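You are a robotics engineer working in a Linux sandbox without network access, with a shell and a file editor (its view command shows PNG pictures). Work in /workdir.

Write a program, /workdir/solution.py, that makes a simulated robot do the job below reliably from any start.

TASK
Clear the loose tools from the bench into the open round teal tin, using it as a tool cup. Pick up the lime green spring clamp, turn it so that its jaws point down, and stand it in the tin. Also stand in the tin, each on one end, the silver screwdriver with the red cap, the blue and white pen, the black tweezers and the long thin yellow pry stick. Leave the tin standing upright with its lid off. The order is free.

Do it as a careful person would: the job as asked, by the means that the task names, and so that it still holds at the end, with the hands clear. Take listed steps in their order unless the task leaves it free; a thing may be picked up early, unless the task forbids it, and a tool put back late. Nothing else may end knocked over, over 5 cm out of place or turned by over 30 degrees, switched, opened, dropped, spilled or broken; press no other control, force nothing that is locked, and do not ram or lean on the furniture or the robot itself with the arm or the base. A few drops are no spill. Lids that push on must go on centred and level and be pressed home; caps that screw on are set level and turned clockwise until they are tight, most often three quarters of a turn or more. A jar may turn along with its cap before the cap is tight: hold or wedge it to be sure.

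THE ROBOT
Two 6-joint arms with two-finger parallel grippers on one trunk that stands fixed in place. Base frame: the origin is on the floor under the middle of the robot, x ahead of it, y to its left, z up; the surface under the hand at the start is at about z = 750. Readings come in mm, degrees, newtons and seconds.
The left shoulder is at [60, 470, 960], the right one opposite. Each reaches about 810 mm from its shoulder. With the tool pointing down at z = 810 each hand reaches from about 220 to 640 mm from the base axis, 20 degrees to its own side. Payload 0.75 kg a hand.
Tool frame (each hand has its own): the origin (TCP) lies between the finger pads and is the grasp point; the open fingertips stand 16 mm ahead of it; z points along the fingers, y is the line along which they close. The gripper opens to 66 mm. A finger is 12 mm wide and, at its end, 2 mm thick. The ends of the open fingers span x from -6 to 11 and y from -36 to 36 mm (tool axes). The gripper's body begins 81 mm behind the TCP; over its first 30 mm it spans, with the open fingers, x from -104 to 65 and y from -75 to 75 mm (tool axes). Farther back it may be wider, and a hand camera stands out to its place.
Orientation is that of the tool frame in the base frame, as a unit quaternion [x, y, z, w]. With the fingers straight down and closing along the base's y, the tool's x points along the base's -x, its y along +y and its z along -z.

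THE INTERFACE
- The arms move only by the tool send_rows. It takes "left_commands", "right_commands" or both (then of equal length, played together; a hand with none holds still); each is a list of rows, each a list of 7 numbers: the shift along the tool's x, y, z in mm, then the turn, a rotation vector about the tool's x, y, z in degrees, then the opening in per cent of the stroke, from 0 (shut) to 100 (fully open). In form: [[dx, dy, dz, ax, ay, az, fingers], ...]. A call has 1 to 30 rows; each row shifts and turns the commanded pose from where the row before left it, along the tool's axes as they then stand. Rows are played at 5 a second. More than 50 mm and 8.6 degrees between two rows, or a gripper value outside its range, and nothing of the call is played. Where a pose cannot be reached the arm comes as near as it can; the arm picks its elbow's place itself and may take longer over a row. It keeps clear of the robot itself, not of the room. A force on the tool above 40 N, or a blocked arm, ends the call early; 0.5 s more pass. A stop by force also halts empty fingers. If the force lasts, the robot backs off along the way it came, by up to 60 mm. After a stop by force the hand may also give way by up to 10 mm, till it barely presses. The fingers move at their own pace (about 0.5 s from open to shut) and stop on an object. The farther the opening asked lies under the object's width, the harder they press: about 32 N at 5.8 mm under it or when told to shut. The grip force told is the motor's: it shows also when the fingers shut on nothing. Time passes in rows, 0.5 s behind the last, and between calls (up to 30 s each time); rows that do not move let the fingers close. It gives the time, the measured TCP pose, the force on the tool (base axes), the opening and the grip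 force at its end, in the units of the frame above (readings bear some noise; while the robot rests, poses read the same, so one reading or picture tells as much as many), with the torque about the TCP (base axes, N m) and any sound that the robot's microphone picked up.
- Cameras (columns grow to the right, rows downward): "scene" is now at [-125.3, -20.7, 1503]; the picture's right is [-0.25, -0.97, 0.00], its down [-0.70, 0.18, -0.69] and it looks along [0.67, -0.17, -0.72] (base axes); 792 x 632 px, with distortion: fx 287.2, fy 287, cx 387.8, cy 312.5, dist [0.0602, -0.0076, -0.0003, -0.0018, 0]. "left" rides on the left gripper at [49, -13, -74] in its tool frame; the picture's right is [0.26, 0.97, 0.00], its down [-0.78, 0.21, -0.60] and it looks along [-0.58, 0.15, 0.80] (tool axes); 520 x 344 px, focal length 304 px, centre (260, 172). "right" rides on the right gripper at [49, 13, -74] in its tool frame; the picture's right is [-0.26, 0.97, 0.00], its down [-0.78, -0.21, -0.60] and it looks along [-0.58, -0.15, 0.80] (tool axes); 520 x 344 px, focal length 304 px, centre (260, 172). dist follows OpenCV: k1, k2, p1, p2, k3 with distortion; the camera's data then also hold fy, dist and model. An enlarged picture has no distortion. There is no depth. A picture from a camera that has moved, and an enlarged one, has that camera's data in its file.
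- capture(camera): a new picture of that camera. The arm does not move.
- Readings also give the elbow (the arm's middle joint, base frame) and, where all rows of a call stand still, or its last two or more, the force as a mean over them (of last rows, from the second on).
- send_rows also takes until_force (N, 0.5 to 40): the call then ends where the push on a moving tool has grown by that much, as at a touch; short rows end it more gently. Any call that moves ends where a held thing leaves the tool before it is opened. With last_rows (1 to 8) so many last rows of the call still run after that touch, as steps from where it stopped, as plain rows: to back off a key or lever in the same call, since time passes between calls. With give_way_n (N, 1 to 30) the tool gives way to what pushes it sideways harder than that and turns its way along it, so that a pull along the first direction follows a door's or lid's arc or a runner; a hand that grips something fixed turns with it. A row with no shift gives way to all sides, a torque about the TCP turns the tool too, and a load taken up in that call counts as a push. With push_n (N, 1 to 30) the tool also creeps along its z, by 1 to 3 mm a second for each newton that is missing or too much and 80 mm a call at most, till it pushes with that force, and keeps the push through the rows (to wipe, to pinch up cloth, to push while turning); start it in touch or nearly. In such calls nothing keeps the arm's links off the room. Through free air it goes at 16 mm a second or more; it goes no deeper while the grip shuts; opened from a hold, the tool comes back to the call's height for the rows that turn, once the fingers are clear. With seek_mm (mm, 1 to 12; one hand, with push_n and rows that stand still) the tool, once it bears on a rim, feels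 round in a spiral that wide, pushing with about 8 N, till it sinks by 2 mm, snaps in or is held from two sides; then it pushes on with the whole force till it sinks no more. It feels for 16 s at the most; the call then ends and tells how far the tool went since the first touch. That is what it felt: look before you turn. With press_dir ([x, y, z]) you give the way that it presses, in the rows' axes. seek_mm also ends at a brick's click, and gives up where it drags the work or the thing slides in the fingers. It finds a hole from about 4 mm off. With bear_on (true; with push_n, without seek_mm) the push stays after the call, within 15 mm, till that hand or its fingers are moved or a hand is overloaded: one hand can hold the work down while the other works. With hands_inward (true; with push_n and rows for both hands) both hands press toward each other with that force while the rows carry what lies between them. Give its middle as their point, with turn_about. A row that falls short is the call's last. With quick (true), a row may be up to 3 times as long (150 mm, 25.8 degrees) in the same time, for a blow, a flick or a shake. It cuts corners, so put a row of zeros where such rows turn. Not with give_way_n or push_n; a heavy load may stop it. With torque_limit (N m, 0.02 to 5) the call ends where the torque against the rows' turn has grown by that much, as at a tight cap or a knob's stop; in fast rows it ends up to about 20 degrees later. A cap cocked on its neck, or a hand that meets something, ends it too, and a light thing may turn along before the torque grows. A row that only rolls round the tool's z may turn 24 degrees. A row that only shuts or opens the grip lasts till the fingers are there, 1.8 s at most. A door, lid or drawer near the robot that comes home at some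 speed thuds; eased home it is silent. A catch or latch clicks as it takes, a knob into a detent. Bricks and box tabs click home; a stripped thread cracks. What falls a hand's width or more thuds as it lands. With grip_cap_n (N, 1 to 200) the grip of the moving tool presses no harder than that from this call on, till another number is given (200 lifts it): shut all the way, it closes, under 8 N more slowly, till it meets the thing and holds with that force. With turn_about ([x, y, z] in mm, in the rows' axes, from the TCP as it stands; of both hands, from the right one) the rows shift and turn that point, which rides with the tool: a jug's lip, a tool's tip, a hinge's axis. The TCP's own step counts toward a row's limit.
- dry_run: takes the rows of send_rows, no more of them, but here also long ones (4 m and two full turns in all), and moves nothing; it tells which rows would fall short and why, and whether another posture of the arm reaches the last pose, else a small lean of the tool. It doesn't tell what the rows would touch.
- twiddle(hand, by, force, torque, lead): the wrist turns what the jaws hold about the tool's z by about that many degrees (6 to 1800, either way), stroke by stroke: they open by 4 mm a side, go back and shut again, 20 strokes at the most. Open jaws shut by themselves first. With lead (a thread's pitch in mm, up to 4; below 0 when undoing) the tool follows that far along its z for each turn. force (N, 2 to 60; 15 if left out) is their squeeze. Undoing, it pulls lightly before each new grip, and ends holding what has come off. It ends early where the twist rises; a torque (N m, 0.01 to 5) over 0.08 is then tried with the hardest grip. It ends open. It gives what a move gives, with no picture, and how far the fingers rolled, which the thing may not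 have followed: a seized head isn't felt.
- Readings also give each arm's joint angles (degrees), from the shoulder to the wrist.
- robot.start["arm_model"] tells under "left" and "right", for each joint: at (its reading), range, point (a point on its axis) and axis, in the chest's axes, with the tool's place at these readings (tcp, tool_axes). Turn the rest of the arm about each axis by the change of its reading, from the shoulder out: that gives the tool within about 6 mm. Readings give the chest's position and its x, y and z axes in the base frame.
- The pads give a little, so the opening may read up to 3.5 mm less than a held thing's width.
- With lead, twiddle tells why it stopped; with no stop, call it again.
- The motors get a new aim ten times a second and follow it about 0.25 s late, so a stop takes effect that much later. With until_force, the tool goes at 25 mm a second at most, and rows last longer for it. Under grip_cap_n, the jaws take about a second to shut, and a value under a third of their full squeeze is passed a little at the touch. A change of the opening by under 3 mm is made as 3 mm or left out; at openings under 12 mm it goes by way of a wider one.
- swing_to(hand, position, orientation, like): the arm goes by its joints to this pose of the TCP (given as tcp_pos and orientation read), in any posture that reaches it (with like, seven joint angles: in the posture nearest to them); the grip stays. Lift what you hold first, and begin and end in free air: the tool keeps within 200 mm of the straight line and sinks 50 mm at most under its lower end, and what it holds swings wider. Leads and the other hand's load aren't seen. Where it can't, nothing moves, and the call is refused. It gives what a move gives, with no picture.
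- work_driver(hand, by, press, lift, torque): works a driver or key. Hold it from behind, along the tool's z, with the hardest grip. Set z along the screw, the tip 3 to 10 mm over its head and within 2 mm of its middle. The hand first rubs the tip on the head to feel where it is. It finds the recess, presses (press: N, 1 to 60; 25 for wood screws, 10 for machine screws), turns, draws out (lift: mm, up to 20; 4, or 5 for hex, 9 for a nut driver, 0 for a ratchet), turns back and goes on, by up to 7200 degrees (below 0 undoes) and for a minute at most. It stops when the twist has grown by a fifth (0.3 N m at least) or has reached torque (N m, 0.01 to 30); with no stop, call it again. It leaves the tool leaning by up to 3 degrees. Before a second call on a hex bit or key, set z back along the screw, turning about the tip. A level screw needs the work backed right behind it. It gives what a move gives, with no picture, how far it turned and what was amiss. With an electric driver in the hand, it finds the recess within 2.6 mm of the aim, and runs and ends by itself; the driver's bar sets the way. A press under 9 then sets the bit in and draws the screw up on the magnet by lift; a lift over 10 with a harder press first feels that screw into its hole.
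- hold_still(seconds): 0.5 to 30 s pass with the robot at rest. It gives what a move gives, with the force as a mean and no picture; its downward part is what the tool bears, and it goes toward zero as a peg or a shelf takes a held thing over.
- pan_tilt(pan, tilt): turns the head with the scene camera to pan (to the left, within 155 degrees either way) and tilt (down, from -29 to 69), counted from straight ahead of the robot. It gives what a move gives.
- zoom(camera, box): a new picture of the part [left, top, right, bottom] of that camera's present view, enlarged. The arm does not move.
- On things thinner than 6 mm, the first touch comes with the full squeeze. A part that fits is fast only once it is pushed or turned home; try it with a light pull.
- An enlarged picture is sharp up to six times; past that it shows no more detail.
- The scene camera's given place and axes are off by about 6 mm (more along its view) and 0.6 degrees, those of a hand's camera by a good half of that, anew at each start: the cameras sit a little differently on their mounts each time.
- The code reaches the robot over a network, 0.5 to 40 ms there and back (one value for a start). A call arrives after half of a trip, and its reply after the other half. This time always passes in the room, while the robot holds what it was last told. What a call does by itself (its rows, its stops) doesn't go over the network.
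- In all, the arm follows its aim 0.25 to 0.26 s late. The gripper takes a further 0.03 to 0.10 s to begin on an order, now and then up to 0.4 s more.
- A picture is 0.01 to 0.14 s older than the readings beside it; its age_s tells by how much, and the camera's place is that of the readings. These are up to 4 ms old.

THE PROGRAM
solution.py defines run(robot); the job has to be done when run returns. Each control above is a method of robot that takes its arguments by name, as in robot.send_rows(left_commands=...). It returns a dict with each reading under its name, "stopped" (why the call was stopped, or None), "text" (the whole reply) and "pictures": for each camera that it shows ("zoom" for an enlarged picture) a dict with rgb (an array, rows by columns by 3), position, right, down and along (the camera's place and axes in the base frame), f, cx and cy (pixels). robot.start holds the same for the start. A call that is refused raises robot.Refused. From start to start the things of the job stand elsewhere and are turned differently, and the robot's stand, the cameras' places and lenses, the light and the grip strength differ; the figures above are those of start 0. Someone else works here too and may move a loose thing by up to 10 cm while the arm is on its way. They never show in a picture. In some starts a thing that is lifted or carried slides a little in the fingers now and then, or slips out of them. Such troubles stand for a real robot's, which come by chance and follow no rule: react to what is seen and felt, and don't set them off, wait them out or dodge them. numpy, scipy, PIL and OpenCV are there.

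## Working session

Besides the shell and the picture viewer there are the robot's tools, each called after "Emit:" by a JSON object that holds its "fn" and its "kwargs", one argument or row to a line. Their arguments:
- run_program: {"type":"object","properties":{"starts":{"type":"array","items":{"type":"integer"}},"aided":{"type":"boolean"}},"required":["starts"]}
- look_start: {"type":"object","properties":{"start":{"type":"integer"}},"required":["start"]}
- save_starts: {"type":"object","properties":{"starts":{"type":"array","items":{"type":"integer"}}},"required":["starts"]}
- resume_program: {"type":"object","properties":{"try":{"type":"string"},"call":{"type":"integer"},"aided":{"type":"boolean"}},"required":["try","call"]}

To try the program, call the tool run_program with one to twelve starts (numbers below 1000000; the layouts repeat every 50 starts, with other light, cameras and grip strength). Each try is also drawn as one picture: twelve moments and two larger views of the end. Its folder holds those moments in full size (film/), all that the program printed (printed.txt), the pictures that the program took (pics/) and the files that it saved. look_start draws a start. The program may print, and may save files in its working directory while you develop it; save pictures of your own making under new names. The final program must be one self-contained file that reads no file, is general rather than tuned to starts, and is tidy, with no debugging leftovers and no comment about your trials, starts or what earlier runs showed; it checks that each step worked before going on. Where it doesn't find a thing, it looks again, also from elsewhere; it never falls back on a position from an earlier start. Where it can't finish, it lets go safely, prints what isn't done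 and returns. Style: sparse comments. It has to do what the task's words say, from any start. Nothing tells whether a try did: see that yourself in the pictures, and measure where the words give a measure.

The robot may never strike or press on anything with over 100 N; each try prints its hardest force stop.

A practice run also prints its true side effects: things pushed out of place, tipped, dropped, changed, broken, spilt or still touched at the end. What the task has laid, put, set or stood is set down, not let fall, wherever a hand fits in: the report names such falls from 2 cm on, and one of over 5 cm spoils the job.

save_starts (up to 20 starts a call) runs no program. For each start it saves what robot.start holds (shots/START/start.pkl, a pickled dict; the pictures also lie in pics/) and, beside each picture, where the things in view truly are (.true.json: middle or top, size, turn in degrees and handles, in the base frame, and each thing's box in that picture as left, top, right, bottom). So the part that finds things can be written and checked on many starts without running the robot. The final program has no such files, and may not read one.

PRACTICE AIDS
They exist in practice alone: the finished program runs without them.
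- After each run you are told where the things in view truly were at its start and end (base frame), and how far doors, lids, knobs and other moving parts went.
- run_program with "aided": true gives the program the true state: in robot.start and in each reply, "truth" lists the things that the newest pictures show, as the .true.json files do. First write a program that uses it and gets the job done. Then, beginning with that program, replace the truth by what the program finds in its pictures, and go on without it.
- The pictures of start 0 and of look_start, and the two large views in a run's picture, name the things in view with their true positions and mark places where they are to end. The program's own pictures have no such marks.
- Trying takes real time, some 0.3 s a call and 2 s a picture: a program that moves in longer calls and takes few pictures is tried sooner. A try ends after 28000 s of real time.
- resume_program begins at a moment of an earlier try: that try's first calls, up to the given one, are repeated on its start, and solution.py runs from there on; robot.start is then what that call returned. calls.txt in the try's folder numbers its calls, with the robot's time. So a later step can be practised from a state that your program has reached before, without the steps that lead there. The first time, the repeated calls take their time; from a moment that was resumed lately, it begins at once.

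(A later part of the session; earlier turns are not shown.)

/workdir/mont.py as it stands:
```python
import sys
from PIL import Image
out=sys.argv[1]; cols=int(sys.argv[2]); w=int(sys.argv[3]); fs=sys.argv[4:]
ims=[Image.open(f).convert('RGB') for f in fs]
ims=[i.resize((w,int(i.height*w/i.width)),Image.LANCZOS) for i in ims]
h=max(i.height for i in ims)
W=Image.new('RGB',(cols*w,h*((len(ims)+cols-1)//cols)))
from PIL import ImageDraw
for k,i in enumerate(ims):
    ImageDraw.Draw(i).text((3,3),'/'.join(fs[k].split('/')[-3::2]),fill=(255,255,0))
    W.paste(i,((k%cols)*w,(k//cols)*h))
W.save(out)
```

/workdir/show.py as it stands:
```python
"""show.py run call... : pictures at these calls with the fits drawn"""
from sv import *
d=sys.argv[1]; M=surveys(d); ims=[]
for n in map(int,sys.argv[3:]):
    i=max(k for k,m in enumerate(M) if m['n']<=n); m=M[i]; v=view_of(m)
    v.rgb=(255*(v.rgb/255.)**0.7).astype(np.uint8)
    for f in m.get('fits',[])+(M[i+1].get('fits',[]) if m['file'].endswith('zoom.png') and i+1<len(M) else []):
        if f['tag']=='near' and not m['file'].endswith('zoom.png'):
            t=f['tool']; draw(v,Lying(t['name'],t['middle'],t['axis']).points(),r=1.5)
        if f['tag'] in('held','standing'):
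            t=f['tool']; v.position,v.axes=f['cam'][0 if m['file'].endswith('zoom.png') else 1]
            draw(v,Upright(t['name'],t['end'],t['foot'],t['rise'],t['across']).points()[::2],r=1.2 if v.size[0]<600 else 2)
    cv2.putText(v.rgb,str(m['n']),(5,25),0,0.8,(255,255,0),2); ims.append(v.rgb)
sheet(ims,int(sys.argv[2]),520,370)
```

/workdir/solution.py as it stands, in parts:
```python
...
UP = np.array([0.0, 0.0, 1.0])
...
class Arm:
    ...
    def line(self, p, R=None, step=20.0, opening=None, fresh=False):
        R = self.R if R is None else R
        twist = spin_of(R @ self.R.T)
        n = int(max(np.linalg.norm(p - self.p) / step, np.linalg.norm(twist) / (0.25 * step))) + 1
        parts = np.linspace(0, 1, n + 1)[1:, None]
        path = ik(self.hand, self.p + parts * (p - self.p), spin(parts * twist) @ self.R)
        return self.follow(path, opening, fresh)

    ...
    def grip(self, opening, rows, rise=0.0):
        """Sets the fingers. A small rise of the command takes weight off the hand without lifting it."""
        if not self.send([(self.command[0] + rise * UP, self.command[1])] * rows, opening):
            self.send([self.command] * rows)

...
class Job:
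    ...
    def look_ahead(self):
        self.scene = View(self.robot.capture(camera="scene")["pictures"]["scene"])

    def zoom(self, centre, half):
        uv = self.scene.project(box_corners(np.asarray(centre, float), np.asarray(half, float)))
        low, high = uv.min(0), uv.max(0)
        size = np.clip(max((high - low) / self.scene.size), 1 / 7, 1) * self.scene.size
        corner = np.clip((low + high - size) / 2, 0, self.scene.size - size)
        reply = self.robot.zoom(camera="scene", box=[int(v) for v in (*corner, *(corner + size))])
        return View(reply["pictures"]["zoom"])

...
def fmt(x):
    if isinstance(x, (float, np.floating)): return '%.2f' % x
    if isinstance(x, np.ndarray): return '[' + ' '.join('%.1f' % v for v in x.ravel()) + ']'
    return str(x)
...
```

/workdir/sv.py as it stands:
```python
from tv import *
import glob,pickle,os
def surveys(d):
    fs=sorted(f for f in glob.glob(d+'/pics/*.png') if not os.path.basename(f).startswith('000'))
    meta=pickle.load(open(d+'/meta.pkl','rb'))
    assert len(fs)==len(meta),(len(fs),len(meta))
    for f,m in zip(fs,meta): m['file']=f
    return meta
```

```bash
cd /workdir && cp solution.py /tmp/sol_021.py && cat > src/exp.py <<'E'

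def experiment(self):
    from PIL import Image
    arm = self.arms['left']
    arm.command = (arm.p + [-4.6, -1.3, -2.8], arm.R); arm.opening = 0
    self.look_ahead()
    k = [0]
    def shot(tag):
        a = self.zoom(np.array([617, 100, 830.]), (30, 70, 60)); b = self.robot.capture(camera='right')['pictures']['right']['rgb']
        Image.fromarray(a.rgb.astype(np.uint8)).save('s%02d_a.png' % k[0]); Image.fromarray(b).save('s%02d_b.png' % k[0]); k[0] += 1
        print(tag, fmt(arm.p), [(t['centre'], t['yaw'], t['tilt'], t['foot_top_z']) for t in TRUTH if t.get('name') == 'red capped screwdriver'])
    shot('held')
    arm.grip(23, 4); shot('open')
    p0 = arm.p
    for f in (0.33, 0.66, 1):
        arm.line(p0 + f * (-30 * arm.R[:, 2] + 25 * UP), step=8, fresh=True); shot('back')
    p0 = arm.p
    for f in (0.33, 0.66, 1):
        arm.line(p0 + f * (-45 * arm.R[:, 2] + 30 * UP)); shot('back2')
Job.run = experiment
Job.report = lambda self: None
E
cat src/exp.py >> solution.py
```

```text
(no output)
```

Emit:
{"fn": "resume_program", "kwargs": {
  "try": "021_start59",
  "call": 432,
  "aided": true
}}

```text
start 59: the program ran to its end; ended at 544 s after 3 calls; force stops 0; side effects: driver red is still touched; picture: runs/022_start59/film.png
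truly, at the start (base frame, mm): lime spring clamp middle [549.0, -87.0, 755.0], turned -151.0 degrees; teal tin top [608.0, 66.0, 754.0], turned 86.0 degrees; red capped screwdriver middle [478.0, 95.0, 755.0], turned 28.0 degrees; blue pen middle [571.0, -178.0, 755.0], turned -168.0 degrees; black tweezers middle [642.0, 279.0, 754.0], turned -179.0 degrees; yellow pry stick middle [525.0, 341.0, 752.0], turned 84.0 degrees; clamp arm middle [541.0, -73.0, 755.0], turned to -0.0 degrees (shut 0.0, open 28.0); red capped screwdriver swivel middle [535.0, 125.0, 755.0], turned to -0.0 degrees (shut 0.0, open 360.0); teal tin middle [608.0, 66.0, 781.0], turned 86.0 degrees; glue brush middle [670.0, -112.0, 754.0], turned -90.0 degrees; teal tin lid middle [600.0, 330.0, 755.0], turned -90.0 degrees; test button middle [695.0, -25.0, 773.0], slid to -0.0 (shut 0.0, open 2.0); logic board middle [685.0, -210.0, 751.0], turned -86.0 degrees; black tweezers leg middle [642.0, 283.0, 754.0], turned to -0.0 degrees (shut 0.0, open 4.0); logic board middle [685.0, -285.0, 751.0], turned -95.0 degrees; charging pad middle [745.0, -118.0, 755.0], turned -90.0 degrees
truly, at the end (base frame, mm): lime spring clamp middle [619.0, 62.0, 791.0], turned -45.0 degrees; teal tin top [608.0, 66.0, 754.0], turned 87.0 degrees; red capped screwdriver middle [604.0, 84.0, 811.0], turned 34.0 degrees; blue pen middle [571.0, -178.0, 755.0], turned -168.0 degrees; black tweezers middle [619.0, 70.0, 799.0], turned 174.0 degrees; yellow pry stick middle [594.0, 80.0, 805.0], turned 94.0 degrees; red capped screwdriver swivel middle [620.0, 94.0, 874.0], turned to 7.2 degrees (shut 0.0, open 360.0); black tweezers leg middle [620.0, 74.0, 799.0], turned to -0.0 degrees (shut 0.0,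 open 4.0); clamp arm middle [605.0, 55.0, 793.0], turned to -0.0 degrees (shut 0.0, open 28.0); teal tin middle [608.0, 66.0, 781.0], turned 87.0 degrees; heat dial middle [703.0, 114.0, 779.0], turned to 0.0 degrees (shut 0.0, open 180.0); test button middle [695.0, -25.0, 773.0], slid to -0.0 (shut 0.0, open 2.0); speaker tester middle [725.0, 5.0, 763.0], turned -90.0 degrees; heating plate switch middle [713.0, 260.0, 782.0], turned to -9.0 degrees (shut -9.0, open 9.0); heating plate middle [785.0, 180.0, 784.0], turned -90.0 degrees; glue brush middle [670.0, -112.0, 754.0], turned -90.0 degrees
truly, parts that move: clamp arm turns from 0 (shut) to 28 (open) degrees: -0 at the start, -0 to 28 on the way, -0 at the end; red capped screwdriver swivel turns from 0 (shut) to 360 (open) degrees: -0 at the start, -4.1 to 7.2 on the way, 7.2 at the end; test button slides from 0 (shut) to 2 (open) mm: -0 at the start, -0 to -0 on the way, -0 at the end; black tweezers leg turns from 0 (shut) to 4 (open) degrees: -0 at the start, -0 to 3.9 on the way, -0 at the end; cleaner start button slides from 0 (shut) to 2 (open) mm: -0 at the start, -0 to -0 on the way, -0 at the end; curing button slides from 0 (shut) to 2 (open) mm: -0 at the start, -0 to -0 on the way, -0 at the end; cleaner lid turns from 0 (shut) to 105 (open) degrees: -0 at the start, -0 to -0 on the way, -0 at the end; heat dial turns from 0 (shut) to 180 (open) degrees: 0 at the start, 0 to 0 on the way, 0 at the end
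Traceback (most recent call last):
  File "solution.py", line 1511, in run
    try: _run(Spy(robot))
         ~~~~^^^^^^^^^^^^
  File "solution.py", line 1407, in run
    job.run()
    ~~~~~~~^^
  File "solution.py", line 1526, in experiment
    shot('held')
    ~~~~^^^^^^^^
  File "solution.py", line 1524, in shot
    Image.fromarray(a.rgb.astype(np.uint8)).save('s%02d_a.png' % k[0]); Image.fromarray(b).save('s%02d_b.png' % k[0]); k[0] += 1
                    ^^^^^
AttributeError: 'View' object has no attribute 'rgb'
```

```bash
cd /workdir && cat src/cam.py && sed -i "s/a = self.zoom(np.array(\[617, 100, 830.\]), (30, 70, 60));/uv = self.scene.project(np.array([[617, 100, 840.]]))[0]; a = self.robot.zoom(camera='scene', box=[int(uv[0]-45), int(uv[1]-36), int(uv[0]+45), int(uv[1]+36)])['pictures']['zoom']['rgb'];/; s/Image.fromarray(a.rgb.astype(np.uint8))/Image.fromarray(a)/" src/exp.py && cat /tmp/sol_021.py src/exp.py > solution.py
```

```text
# ---------------------------------------------------------------- cameras

def ramp(x, low, high):
    return np.clip((x - low) / (high - low), 0, 1)


def colour_maps(logs):
    """How much each pixel is of each colour. Black and dull are log scales, of use only in differences."""
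    r, g, b = logs.transpose(2, 0, 1)
    red, blue = r - g, b - g
    wood = ramp(red, -0.03, 0.04) * ramp(red, 0.5, 0.4) * ramp(red - blue, 0.2, 0.32) * ramp(red - blue, 1.25, 1.05)
    lit = (wood > 0.9) & (g > 4.0)
    light = logs.max(-1) - (np.median(r[lit]) if lit.any() else 5.1)
    return {
        "lime": ramp(red, -0.02, -0.14) * ramp(blue - red, -0.1, -0.3),
        "yellow": ramp(blue + red, -0.4, -0.7) * ramp(red, -0.08, 0.0) * ramp(red, 0.42, 0.3),
        "blue": ramp(blue, 0.2, 0.45) * ramp(red, 0.1, 0.0),
        "red": ramp(red, 0.5, 0.8) * ramp(blue, -0.35, -0.15),
        "grey": ramp(np.abs(red - blue + 0.05), 0.4, 0.2) * ramp(np.abs(red), 0.25, 0.15) * ramp(light, -1.7, -1.2),
        "teal": ramp(red, -0.1, -0.25) * ramp(blue, -0.3, -0.15) * ramp(blue, 0.35, 0.2),
        "wood": wood * ramp(light, -1.3, -0.9),
        "black": -light / 0.7,
        "dull": -r,
    }


class View:
    """A picture and its camera."""

    def __init__(self, picture):
        self.position = np.array(picture["position"], float)
        axes = np.array([picture[k] for k in ("right", "down", "along")], float).T
        self.axes = Rotation.from_matrix(axes).as_matrix()
        self.f = np.array([picture["f"], picture.get("fy", picture["f"])], float)
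        self.centre = np.array([picture["cx"], picture["cy"]], float)
        self.dist = picture.get("dist")
        self.size = np.array(picture["rgb"].shape[1::-1])
        self.logs = np.log(cv2.GaussianBlur(picture["rgb"].astype(np.float32), (0, 0), 0.8) + 10)
        self.as_read, self.change = (self.position, self.axes), None
        maps = colour_maps(self.logs)
        self.layer = {name: i for i, name in enumerate(maps)}
        self.maps = np.concatenate(list(maps.values())).astype(np.float32)
        self.clear = np.ones(picture["rgb"].shape[:2], np.float32)

    def since(self, earlier, target):
        """Takes over the correction of an earlier view from the same place, and notes what has changed near the target."""
        self.position = self.position + earlier.position - earlier.as_read[0]
        self.axes = earlier.axes @ earlier.as_read[1].T @ self.axes
        creep = np.c_[np.eye(2), self.project(target) - earlier.project(target)]
        self.change = self.logs - cv2.warpAffine(earlier.logs, creep, self.logs.shape[1::-1], borderMode=cv2.BORDER_REPLICATE)
        return self

    def project(self, points):
        d = (np.asarray(points, np.float32) - self.position.astype(np.float32)) @ self.axes.astype(np.float32)
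        xy = d[..., :2] / np.maximum(d[..., 2:], 1)
        if self.dist is not None:
            r2 = (xy**2).sum(-1, keepdims=True)
            xy = xy * (1 + self.dist[0] * r2 + self.dist[1] * r2**2)
        return self.centre.astype(np.float32) + self.f.astype(np.float32) * xy

    def on_level(self, pixels, z):
        xy = (np.asarray(pixels, float) - self.centre) / self.f
        d = np.concatenate([xy, np.ones_like(xy[..., :1])], -1) @ self.axes.T
        return self.position + d * (z - self.position[2]) / np.minimum(d[..., 2:], -1e-3)

    def pixels_of(self, colour):
        i, height = self.layer[colour], self.size[1]
        return self.maps[i * height:(i + 1) * height]

    def colour_at(self, uv, colours):
        """Colours names one map, or one for each place along the last axis of the pixels."""
        rows = np.array([self.layer[c] for c in np.atleast_1d(colours)], np.float32) * int(self.size[1])
        return lookup(self.maps, uv[..., 0] - 0.5, np.clip(uv[..., 1] - 0.5, 0, int(self.size[1]) - 1) + rows)

    def seen_at(self, uv):
        return lookup(self.clear, uv[..., 0] - 0.5, uv[..., 1] - 0.5, cv2.BORDER_CONSTANT)

    def hide(self, points, margin=0):
        """Leaves out the part of the picture that a body with these corners covers."""
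        hull = cv2.convexHull(np.clip(self.project(points), -9999, 9999).astype(np.int32))
        cv2.fillConvexPoly(self.clear, hull, 0)
        cv2.polylines(self.clear, [hull], True, 0, 2 * int(margin) + 1)

    def hide_fingers(self, arm):
        h = arm.width / 2
        for side in (-1, 1):
            corners = [(x, side * y, z) for xs, ys, z in (((-4, 8), (h, h + 2), 16), ((-22, 22), (h + 6, h + 30), -45))
                       for x in xs for y in ys]
            self.hide(arm.p + np.array(corners) @ arm.R.T, self.f[0] / 50)


def lookup(image, u, v, border=cv2.BORDER_REPLICATE):
    rows = (np.resize(a.astype(np.float32, copy=False), (a.size // 256 + 1, 256)) for a in (u, v))
    found = cv2.remap(image, *rows, cv2.INTER_LINEAR, borderMode=border)
    return found.reshape(-1, *image.shape[2:])[:u.size].reshape(u.shape + image.shape[2:])


def box_corners(centre, half):
    return centre + np.array([(x, y, z) for x in (-1, 1) for y in (-1, 1) for z in (-1, 1)]) * half


def pillar(centre, radius, top):
    ring = centre * [1, 1, 0] + radius * heading(np.arange(0, 360, 20.0))
    return np.concatenate([ring + BENCH * UP, ring + top * UP])
```

Emit:
{"fn": "resume_program", "kwargs": {
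  "try": "021_start59",
  "call": 432,
  "aided": true
}}

```text
start 59: the program ran to its end; ended at 555 s after 24 calls; force stops 0; side effects: none; picture: runs/023_start59/film.png
truly, at the start (base frame, mm): lime spring clamp middle [549.0, -87.0, 755.0], turned -151.0 degrees; teal tin top [608.0, 66.0, 754.0], turned 86.0 degrees; red capped screwdriver middle [478.0, 95.0, 755.0], turned 28.0 degrees; blue pen middle [571.0, -178.0, 755.0], turned -168.0 degrees; black tweezers middle [642.0, 279.0, 754.0], turned -179.0 degrees; yellow pry stick middle [525.0, 341.0, 752.0], turned 84.0 degrees; clamp arm middle [541.0, -73.0, 755.0], turned to -0.0 degrees (shut 0.0, open 28.0); red capped screwdriver swivel middle [535.0, 125.0, 755.0], turned to -0.0 degrees (shut 0.0, open 360.0); teal tin middle [608.0, 66.0, 781.0], turned 86.0 degrees; glue brush middle [670.0, -112.0, 754.0], turned -90.0 degrees; teal tin lid middle [600.0, 330.0, 755.0], turned -90.0 degrees; test button middle [695.0, -25.0, 773.0], slid to -0.0 (shut 0.0, open 2.0); logic board middle [685.0, -210.0, 751.0], turned -86.0 degrees; black tweezers leg middle [642.0, 283.0, 754.0], turned to -0.0 degrees (shut 0.0, open 4.0); logic board middle [685.0, -285.0, 751.0], turned -95.0 degrees; charging pad middle [745.0, -118.0, 755.0], turned -90.0 degrees
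truly, at the end (base frame, mm): lime spring clamp middle [620.0, 61.0, 791.0], turned -44.0 degrees; teal tin top [608.0, 66.0, 754.0], turned 87.0 degrees; red capped screwdriver middle [601.0, 139.0, 788.0], turned 100.0 degrees; blue pen middle [571.0, -178.0, 755.0], turned -168.0 degrees; black tweezers middle [618.0, 68.0, 798.0], turned 180.0 degrees; yellow pry stick middle [595.0, 80.0, 804.0], turned 93.0 degrees; black tweezers leg middle [618.0, 72.0, 798.0], turned to -0.0 degrees (shut 0.0, open 4.0); red capped screwdriver swivel middle [591.0, 194.0, 757.0], turned to -2.5 degrees (shut 0.0, open 360.0); clamp arm middle [605.0, 55.0, 793.0], turned to -0.0 degrees (shut 0.0, open 28.0); teal tin middle [608.0, 66.0, 781.0], turned 87.0 degrees; heat dial middle [703.0, 114.0, 779.0], turned to 0.0 degrees (shut 0.0, open 180.0); heating plate switch middle [713.0, 260.0, 782.0], turned to -9.0 degrees (shut -9.0, open 9.0); test button middle [695.0, -25.0, 773.0], slid to -0.0 (shut 0.0, open 2.0); glue brush middle [670.0, -112.0, 754.0], turned -90.0 degrees; teal tin lid middle [600.0, 330.0, 755.0], turned -90.0 degrees; heating plate middle [785.0, 180.0, 784.0], turned -90.0 degrees
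truly, parts that move: clamp arm turns from 0 (shut) to 28 (open) degrees: -0 at the start, -0 to -0 on the way, -0 at the end; red capped screwdriver swivel turns from 0 (shut) to 360 (open) degrees: -0 at the start, -5.5 to 7.2 on the way, -2.5 at the end; test button slides from 0 (shut) to 2 (open) mm: -0 at the start, -0 to -0 on the way, -0 at the end; black tweezers leg turns from 0 (shut) to 4 (open) degrees: -0 at the start, -0 to -0 on the way, -0 at the end; heat dial turns from 0 (shut) to 180 (open) degrees: 0 at the start, 0 to 0 on the way, 0 at the end; heating plate switch turns from -9 (shut) to 9 (open) degrees: -9 at the start, -9 to -9 on the way, -9 at the end
held [617.9 109.1 864.4] [([604.0, 84.0, 811.0], 34.0, 96, [752.0, 871.0])]
open [617.7 109.3 864.6] [([606.0, 85.0, 810.0], 35.0, 98, [752.0, 868.0])]
back [614.8 116.5 870.7] [([607.0, 88.0, 815.0], 54.0, 105, [758.0, 873.0])]
back [612.9 125.7 879.8] [([609.0, 93.0, 825.0], 67.0, 110, [768.0, 882.0])]
back [612.0 137.0 891.2] [([610.0, 100.0, 837.0], 74.0, 114, [781.0, 893.0])]
back2 [610.2 150.3 904.1] [([604.0, 127.0, 822.0], 98.0, 128, [802.0, 841.0])]
back2 [607.5 164.9 917.4] [([601.0, 139.0, 788.0], 100.0, 125, [754.0, 823.0])]
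back2 [606.4 180.6 931.5] [([601.0, 139.0, 788.0], 100.0, 125, [754.0, 823.0])]
```

```bash
cd /workdir && python mont.py v/a.png 4 400 runs/023_start59/s0[0-5]_a.png runs/023_start59/s0[0-5]_b.png && echo ok
```

```text
ok
```

View /workdir/v/a.png

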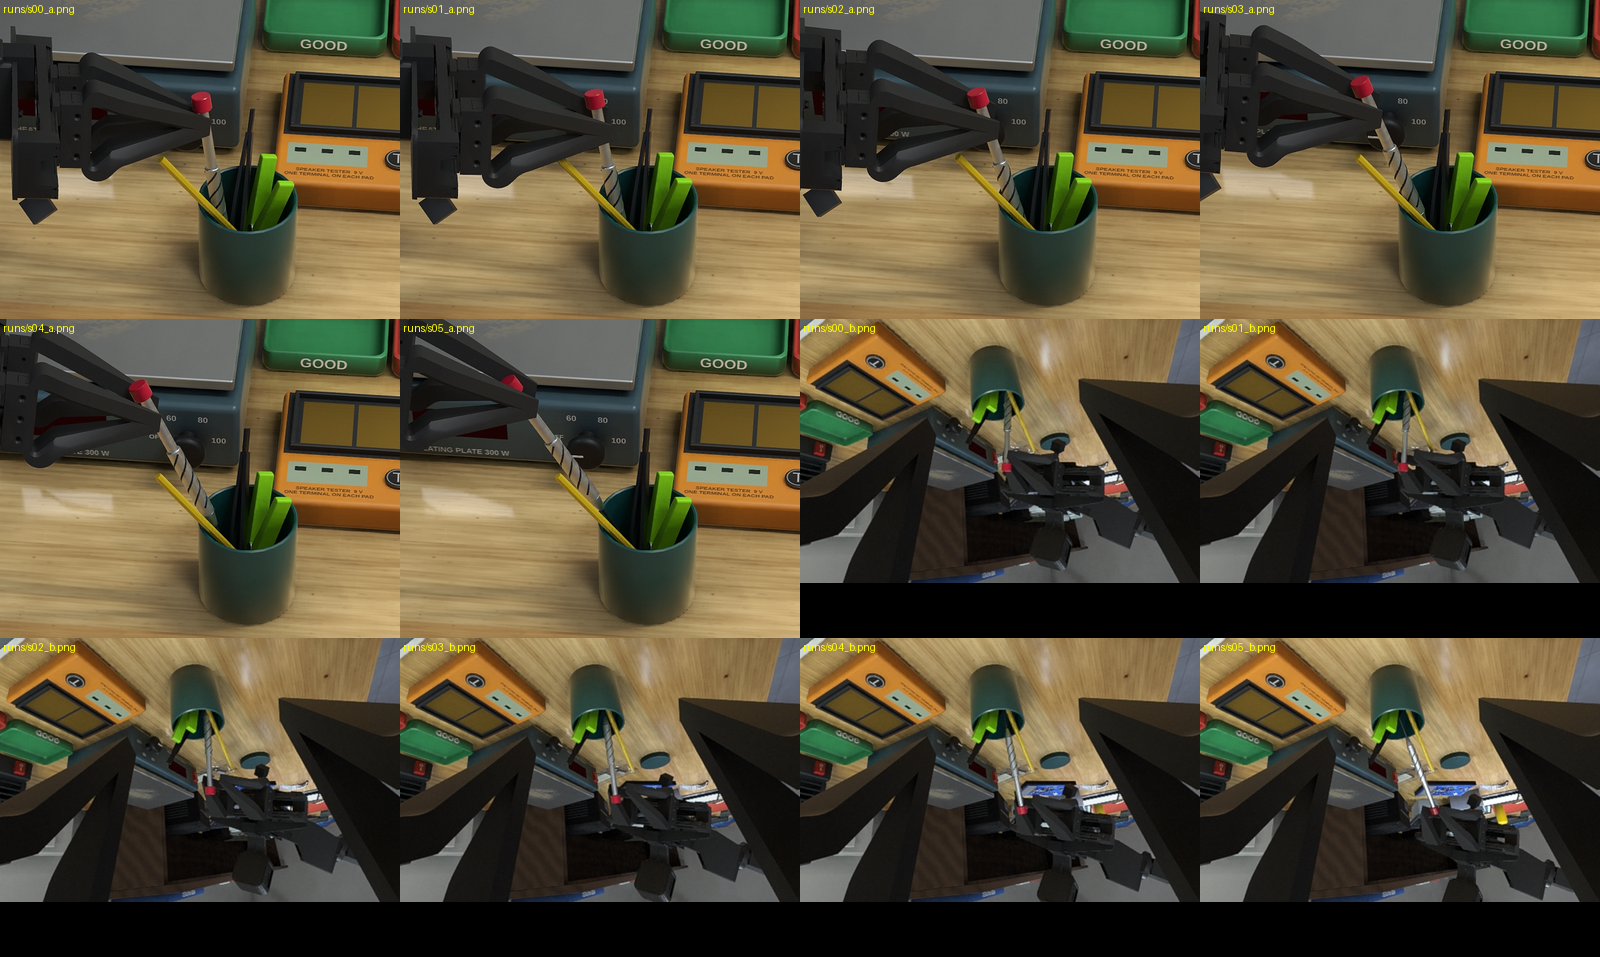

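```bash
cd /workdir && cat src/see.py
```

```text
# ---------------------------------------------------------------- seeing

# Stretches of each tool from its tail to its head: where the stretch ends, its colour, and there
# how far its two arms lie from the middle, their half width and their half height.
SHAPES = {
    "clamp": [(0, "lime", 15, 2.2, 5), (46, "lime", 4.3, 4, 5), (77, "lime", 2.7, 2.7, 5)],
    "open clamp": [(0, "lime", 4.2, 2.2, 5), (46, "lime", 4.5, 4, 5), (77, "lime", 9.7, 2.7, 5)],
    "screwdriver": [(0, "red", 0, 5.5, 5.5), (10, "red", 0, 5.5, 5.5), (10.1, "grey", 0, 3, 3), (45, "grey", 0, 3, 3),
                    (49, "grey", 0, 4.5, 4.5), (94, "grey", 0, 4.5, 4.5), (103, "grey", 0, 2, 2),
                    (103.1, "black", 0, 1, 1), (128, "black", 0, 1, 1)],
    "pen": [(0, "blue", 0, 3, 3), (4, "blue", 0, 5.5, 5.5), (38, "blue", 0, 5.5, 5.5), (97, "grey", 0, 4.7, 4.7),
            (126, "blue", 0, 4.7, 4.7), (136, "blue", 0, 1, 1)],
    "tweezers": [(0, "black", 0, 1, 3.5), (16, "black", 0.8, 0.8, 4), (62, "black", 3.6, 0.8, 4.5), (112, "black", 4.4, 0.6, 1.2)],
    "stick": [(0, "yellow", 0, 2.5, 2.5), (114, "yellow", 0, 2.5, 2.5), (124, "yellow", 0, 0.8, 0.8)],
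}


def outline(shape, step):
    """Stations along a shape, with one more beyond each end."""
    ends, colours, *sizes = zip(*SHAPES[shape])
    count = round(ends[-1] / step)
    along = np.concatenate([[-2], (np.arange(count) + 0.5) * ends[-1] / count, [ends[-1] + 2]])
    part = np.clip(np.searchsorted(ends, along), 0, len(ends) - 1)
    return along, np.array(colours)[part], *(np.interp(along, ends, size) for size in sizes)


def standing_out(view, shape, tail, axis, across, step, tin, on_wood):
    """For each pose and station: how well the tool stands out from both its sides, and whether that is in view."""
    along, colours, spread, half_width, half_height = outline(shape, step)
    middle = (tail[:, None] + along[:, None] * axis[:, None]).astype(np.float32)
    sight = view.position - (tail + along.mean() * axis)
    sideways = unit(np.cross(axis, sight))
    facing = (sideways * across).sum(-1, keepdims=True)
    flat, edgewise = np.abs(facing), np.sqrt(np.maximum(1 - facing**2, 0))
    half = np.where(spread > 0, half_width * flat + half_height * edgewise, np.hypot(half_width * flat, half_height * edgewise))
    uv = view.project(middle)
    wide = view.project(middle + sideways[:, None]) - uv
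    arm = view.project(middle + spread[:, None] * (np.sign(facing) * across)[:, None]) - uv if spread.any() else 0
    inner = arm + np.maximum(half - spread * flat, 0)[..., None] / 2 * wide
    outer = arm + (half + 1 + 0.3 * step)[..., None] * wide
    probes = uv + np.stack([inner, -inner, outer, -outer])
    a, b, left, right = view.colour_at(probes, colours)
    value = np.clip((a + b) / 2 - np.maximum(left, right), -0.2, 1)
    if view.change is not None:
        a, b, left, right = lookup(view.change, probes[..., 0] - 0.5, probes[..., 1] - 0.5)
        fresh = np.minimum(*(np.abs((a + b) / 2 - side).sum(-1) for side in (left, right))) - np.abs(left - right).sum(-1) / 4
        value = (value + np.clip(fresh / 1.2, 0, 1)) / 2
    if on_wood:
        value *= view.colour_at(uv + np.stack([outer + 2 * wide, -outer - 2 * wide]), "wood").mean(0)**2
    seen = view.seen_at(uv) * np.where(colours == "red", 2.5, 1)
    if tin is not None:
        seen *= over_rim(view, middle, tin) * np.linalg.norm(np.cross(axis, unit(sight)), axis=-1, keepdims=True)
    return value, seen


def over_rim(view, points, tin):
    """Whether the camera sees points that are in or above the tin."""
    sight = view.position - points
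    back = (TIN_RIM - points[..., 2]) / sight[..., 2]
    mouth = np.hypot(points[..., 0] + back * sight[..., 0] - tin[0], points[..., 1] + back * sight[..., 1] - tin[1])
    return np.where(back > 0, ramp(mouth, TIN_BORE, TIN_BORE - 2), 1)


def match(views, shape, poses, step, tin=None, on_wood=False):
    """About 0.8 where the views show the whole tool plainly, and below 0 where it is missing."""
    values = []
    for view in views:
        value, seen = standing_out(view, shape, *poses, step, tin, on_wood)
        beyond = (seen * np.maximum(value, 0))[:, [0, -1]].sum(1)
        values.append(((seen * (value - 0.15))[:, 1:-1].sum(1) - beyond) / (value.shape[1] - 2))
    return (np.mean(values, 0) + np.min(values, 0)) / 2


def clamp_match(views, tin):
    """A measure of how well a clamp in the tin explains the lime there; its arms hide too much for outlines."""
    along, _, spread, _, _ = (a[1:-1] for a in outline("clamp", 5.0))
    patches = []
    for view in views:
        zone = np.zeros_like(view.clear)
        cv2.fillConvexPoly(zone, cv2.convexHull(view.project(pillar(tin, 46, TIN_RIM + 24)).astype(np.int32)), 1)
        v, u = np.nonzero(view.pixels_of("lime") * zone > 0.5)
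        patches.append((np.c_[u, v] + 0.5)[RANDOM.permutation(len(u))[:60]])

    def measure(tail, axis, across):
        arms = tail[:, None, None] + along[:, None] * axis[:, None, None] + np.outer([-1, 1], spread)[..., None] * across[:, None, None]
        total = 0
        for view, pixels in zip(views, patches):
            uv = view.project(arms)
            seen = view.seen_at(uv) * over_rim(view, arms, tin)
            total = total + (seen * (view.colour_at(uv, "lime") - 0.8)).mean((1, 2))
            if len(pixels):
                first, span = uv[:, :, None, 0], uv[:, :, None, -1] - uv[:, :, None, 0]
                part = np.clip(((pixels - first) * span).sum(-1) / ((span**2).sum(-1) + 1), 0, 1)
                apart = np.linalg.norm(pixels - first - part[..., None] * span, axis=-1).min(1)
                apart *= np.linalg.norm(view.position - tin) / view.f[0]
                total = total + (1 / (1 + (apart / 7)**2)).mean(1)
        return total / len(views)

    return measure


def climb(score, seeds, spread, climbers=16, rounds=14, brood=30):
    """The best parameters found by random steps from the best seeds. Score takes them and a coarseness."""
    values = np.concatenate([score(part, 7.0) for part in np.array_split(seeds, len(seeds) // 4000 + 1)])
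    best = []
    for _ in range(min(climbers, len(seeds))):
        best.append(seeds[values.argmax()])
        values[(np.abs(seeds - best[-1]) <= spread).all(1)] = -np.inf
    best = np.array(best)
    for i in range(rounds):
        keep = max(2, round(climbers * 0.87**i))
        best = best[:keep]
        steps = RANDOM.standard_t(3, (len(best), brood * climbers // keep, len(spread))) * spread * 0.8**i
        steps *= RANDOM.random(steps.shape) < 0.7
        steps[:, 0] = 0
        tried = best[:, None] + steps
        values = score(tried.reshape(-1, len(spread)), 5.0 if i < rounds / 3 else 2.5).reshape(len(best), -1)
        best = tried[np.arange(len(best)), values.argmax(1)][np.argsort(-values.max(1))]
    return best[0], values.max()


def spots_of(view, colour, z, count):
    """Random places on the level z at which the picture shows thin things of a colour."""
    image = view.pixels_of(colour)
    if colour == "black":
        image = ramp(cv2.morphologyEx(image, cv2.MORPH_TOPHAT, np.ones((25, 25))), 0.4, 0.9)
    v, u = np.nonzero(image * view.clear > 0.5)
    chosen = RANDOM.permutation(len(u))[:count]
    return view.on_level(np.c_[u[chosen], v[chosen]] + 0.5, z)


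def lying_poses(name, params):
    axis = heading(params[:, 2])
    middle = np.c_[params[:, :2], np.full(len(params), BENCH + TOOLS[name]["height"] / 2)]
    return middle - axis * TOOLS[name]["length"] / 2, axis, np.cross(UP, axis)


def lying_near(views, tool, off, askew, on_wood=False):
    """The tool as seen near where it is thought to lie, and how well it matches."""
    thought, doubt = np.array([*tool.middle[:2], bearing(tool.axis)]), np.array([off, off, askew])

    def score(params, step):
        value = match(views, tool.name, lying_poses(tool.name, params), step, on_wood=on_wood)
        return value - 0.01 * (((params - thought) / doubt)**2).sum(1)

    found, value = climb(score, thought + 1.4 * doubt * RANDOM.normal(size=(3000, 3)), np.array([2.5, 2.5, 2.5]), 8)
    return Lying(tool.name, found, heading(found[2])), value


def lying_anywhere(view, name, allowed):
    """The best match for a tool among the allowed places, and how good it is."""
    length = TOOLS[name]["length"]
    key = SHAPES[name][0][1]
    spots = spots_of(view, key, BENCH + 4, 60000)
    spots = spots[allowed(spots)]
    if not len(spots):
        return None, -1.0
    cells = np.unique(np.round(spots[:, :2] / 6), axis=0, return_index=True)[1]
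    spots = spots[RANDOM.choice(cells, 16000)]
    angles = RANDOM.uniform(0, 360, len(spots))
    ends, colours = zip(*[part[:2] for part in SHAPES[name]])
    keyed = [s for s in range(1, length) if colours[np.searchsorted(ends, s)] == key]
    middles = spots + (length / 2 - RANDOM.choice(keyed, len(spots)))[:, None] * heading(angles)

    def score(params, step):
        return match([view], name, lying_poses(name, params), step, on_wood=True) - ~allowed(params)

    found, _ = climb(score, np.c_[middles[:, :2], angles], np.array([4.0, 4.0, 3.0]))
    tools = [lying_near([view], Lying(name, found, end * heading(found[2])), 5, 2, True) for end in (1, -1)]
    return max(tools, key=lambda pair: pair[1])


def upright_poses(name, end, foot, rise, across):
    across = unit(across - (across * rise).sum(-1, keepdims=True) * rise)
    return (foot + TOOLS[name]["length"] * rise, -rise, across) if end > 0 else (foot, rise, across)


def held_near(views, tool, reach, tin, off, askew):
    """The tool, held at reach above its foot, as seen near where it is thought to hang, and how well it matches."""
    shape = "open clamp" if tool.name == "clamp" else tool.name
    doubt = np.array([off, off, 0.7 * off, *[reach * np.radians(askew)] * 2])

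    def pose(params):
        rise = unit(reach * tool.rise + params[:, 3:] @ np.eye(2, 3))
        return tool.foot + params[:, :3] + reach * (tool.rise - rise), rise

    def score(params, step):
        poses = upright_poses(tool.name, tool.end, *pose(params), tool.across)
        return match(views, shape, poses, step, tin) - 0.02 * np.log1p((params / doubt)**2 / 2).sum(1)

    found, value = climb(score, doubt * RANDOM.standard_t(5, (16000, 5)), np.full(5, 3.0), rounds=16, brood=40)
    foot, rise = pose(found[None])
    return Upright(tool.name, tool.end, foot[0], rise[0], tool.across), value


def standing_near(views, tool, tin, off):
    """A tool in the tin as seen, its foot thought to be within about off of where it was, and how well it matches."""
    room = TIN_BORE - min(tool.spec["half_width"], 4)
    mouth = tool.foot + tool.rise * (TIN_RIM - tool.foot[2]) / tool.rise[2]
    thought = np.array([*(tool.foot - tin)[:2], tool.foot[2] - TIN_FLOOR, *(mouth - tin)[:2], bearing(tool.across) / 6])

    def pose(params):
        foot = np.append(tin[:2], TIN_FLOOR) + params[:, :3]
        return foot, unit(np.append(tin[:2], TIN_RIM) + params[:, 3:5] @ np.eye(2, 3) - foot), heading(6 * params[:, 5])

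    def score(params, step):
        radii = np.stack([np.hypot(params[:, 0], params[:, 1]), np.hypot(params[:, 3], params[:, 4])])
        cost = 0.01 * np.maximum(0, radii - room).sum(0) + 0.002 * np.abs(params[:, 2]) + 0.01 * np.maximum(0, -3 - params[:, 2])
        cost += 0.015 * np.log1p(((params - thought)[:, :2]**2).sum(1) / off**2) + 0.1 * np.maximum(0, params[:, 2] - 45)
        poses = upright_poses(tool.name, tool.end, *pose(params))
        return (lime(*poses) if lime else match(views, tool.name, poses, step, tin)) - cost

    lime = clamp_match(views, tin) if tool.name == "clamp" else None
    count = 6000
    near = thought + RANDOM.normal(size=(count // 3, 6)) * 3
    mouths = heading(RANDOM.uniform(0, 360, count)) * room * RANDOM.random((count, 1))**0.3
    far = np.c_[thought[:2] + RANDOM.normal(size=(count, 2)) * off, RANDOM.exponential(4, count), mouths[:, :2], RANDOM.uniform(0, 30, count)]
    found, value = climb(score, np.concatenate([near, far]), np.full(6, 2.5), rounds=16, brood=40)
    foot, rise, across = pose(found[None])
    return Upright(tool.name, tool.end, foot[0], rise[0], upright_poses(tool.name, 1, foot, rise, across)[2][0]), value


def tin_match(view, centres, step, turns=None):
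    """How well the picture shows an open tin at each of the places, the camera being turned by turns."""
    gap = 0.6 + 0.35 * step
    toward = bearing(view.position - centres)[:, None]
    ring = heading(toward + np.linspace(0, 360, round(120 / step), endpoint=False))
    far = heading(toward + np.linspace(95, 265, round(60 / step)))
    wall = heading(toward + np.repeat([-85, 85], round(24 / step)))
    base = heading(toward + np.linspace(-60, 60, round(24 / step)))
    levels = np.tile(np.linspace(BENCH + 8, TIN_RIM - 2, round(24 / step)), 2)[:, None]

    def read(colour, ways, radius, z):
        points = centres[:, None] + radius * ways + (z - BENCH) * UP
        if turns is not None:
            points = view.position + (points - view.position) @ turns
        uv = view.project(points)
        return view.colour_at(uv, colour), view.seen_at(uv)

    def edge(colour, ways, radius, z, contrast):
        (inside, seen), (outside, _) = (read(colour, ways, radius + way * gap, z) for way in (-1, 1))
        return (np.clip((inside - outside) / contrast, -0.3, 1) * seen).mean(1)

    rim = np.clip((read("black", ring, TIN_BORE - gap - 0.5, TIN_RIM)[0] - read("black", ring, TIN_BORE + 1, TIN_RIM)[0]) / 0.5, -0.3, 1)
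    teal = read("teal", ring, TIN_BORE - 4, TIN_RIM)[0].mean(1)
    sides = 0.8 * edge("dull", far, TIN_RADIUS, TIN_RIM, 0.9) + 0.5 * edge("dull", wall, TIN_RADIUS, levels, 0.6)
    bodiless = ramp(read("black", base, TIN_RADIUS, BENCH + 28)[0], 0.7, 0.3).mean(1)
    return (sides + 0.7 * edge("dull", base, TIN_RADIUS, BENCH, 0.4) + 1.5 * rim.mean(1) + 0.5 * teal - 1.5 * bodiless) / 4


def tin_near(views, seeds):
    """The tin's place, sought from the seeds, and how well it matches."""
    def score(xy, step):
        return np.mean([tin_match(view, xy @ np.eye(2, 3) + BENCH * UP, step) for view in views], 0)

    if not len(seeds):
        return None, -1.0
    seeds = seeds[RANDOM.integers(len(seeds), size=5000), :2] + RANDOM.normal(size=(5000, 2)) * 6
    found, value = climb(score, seeds, np.full(2, 3.0), 8, 12, 16)
    return np.append(found, BENCH), value


def find_lid(view):
    """The lid's place and how well it matches: a teal disc with wood around it."""
    ring = heading(np.arange(0, 360, 15.0))

    def score(xy, step):
        def share(colour, radius):
            uv = view.project((xy @ np.eye(2, 3) + LID_TOP * UP)[:, None] + radius * ring)
            return (view.colour_at(uv, colour) * view.seen_at(uv)).mean(1)

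        return (share("teal", 15) + share("teal", LID_RADIUS - 2) - share("teal", LID_RADIUS + 3) + share("wood", 46)) / 3

    spots = spots_of(view, "teal", LID_TOP, 4000)
    if not len(spots):
        return None, -1.0
    found, value = climb(score, spots[:, :2], np.full(2, 3.0), 8, 10, 16)
    return np.append(found, BENCH), value


def hide_tin(bench, view):
    view.hide(pillar(bench.tin, TIN_RADIUS + 3, TIN_RIM), 1)
    for tool in bench.standing.values():
        view.hide(box_corners(tool.points()[:, None], 7).reshape(-1, 3), 1)


def draw_charts(bench, view):
    """Whatever is not wood, nor a thing of the job, may be equipment as tall as the picture allows."""
    hide_tin(bench, view)
    if bench.lid is not None:
        view.hide(pillar(bench.lid, LID_RADIUS + 3, LID_TOP), 2)
    for tool in bench.lying.values():
        view.hide(np.concatenate([pillar(end, tool.spec["half_width"], BENCH + 10) for end in tool.points()[::8]]), 1)
    cells = CHART_CORNER + CHART_CELL * np.stack(np.indices(CHART_SIZE), -1)
    u, v = np.moveaxis(view.project(cells) - 0.5, -1, 0)
    bare, warmth = view.pixels_of("wood"), view.logs[..., 0] - view.logs[..., 2]
    usual = np.median(lookup(warmth, u[..., 0], v[..., 0])[lookup(bare, u[..., 0], v[..., 0]) > 0.5])
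    bare = ndimage.median_filter(np.maximum(bare * (warmth < usual + 0.2), 1 - view.clear), 3)
    wood = lookup(ndimage.grey_opening(bare, 5), u, v, cv2.BORDER_CONSTANT) > 0.5
    patches, _ = ndimage.label(ndimage.binary_erosion(wood[..., 0], iterations=7))
    wide = np.isin(patches, 1 + np.flatnonzero(np.bincount(patches.ravel())[1:] > 150))
    top = ndimage.binary_dilation(wide, iterations=13, mask=wood[..., 0])
    behind_edge = np.cumsum(top, 0) > 3
    solid = np.logical_and.accumulate(~wood, 2) & behind_edge[..., None] & (cells[..., 2] <= BENCH + EQUIPMENT_HEIGHT)
    bench.room = CHART_CELL * ndimage.distance_transform_edt(top)
    bench.headroom = CHART_CELL * ndimage.distance_transform_edt(~solid) - CHART_CELL / 2


def align_on_tin(view, tin):
    """Corrects the camera of a view so that it sees the tin where that stands; returns how well it matches."""
    look = unit(np.append(tin[:2], TIN_RIM) - view.position)
    side = unit(np.cross(look, UP))
    frame = np.array([side, np.cross(look, side), look])
    doubt = np.array([6.0, 6.0, 4.0, 4.0, 12.0])

    # The turn of the camera about its three axes, and its place: round the tin in height, and along its view.
    def camera(params):
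        orbit = spin(params[:, 3:4] * side)
        shift = (orbit @ look) * (params[:, 4:] - distance) + distance * look
        return orbit @ spin(params[:, :3] * [1, 1, 2] @ frame), shift

    def score(params, step):
        turns, shift = camera(params)
        return tin_match(view, tin - shift, step, turns) - 0.01 * ((params / doubt)**2).sum(1)

    distance = np.linalg.norm(np.append(tin[:2], TIN_RIM) - view.position)
    seeds = RANDOM.normal(size=(8000, 5)) * doubt * [1, 1, 0.3, 0.5, 0.5]
    found, value = climb(score, seeds, np.array([0.5, 0.5, 1.0, 2.0, 5.0]), 8, 16, 40)
    turns, shift = camera(found[None])
    view.axes, view.position = turns[0] @ view.axes, view.position + shift[0]
    return value
```

```bash
cd /workdir && python show.py runs/021_start59 3 378 381 505 508 528 529 && echo ok
```

```text
ok
```

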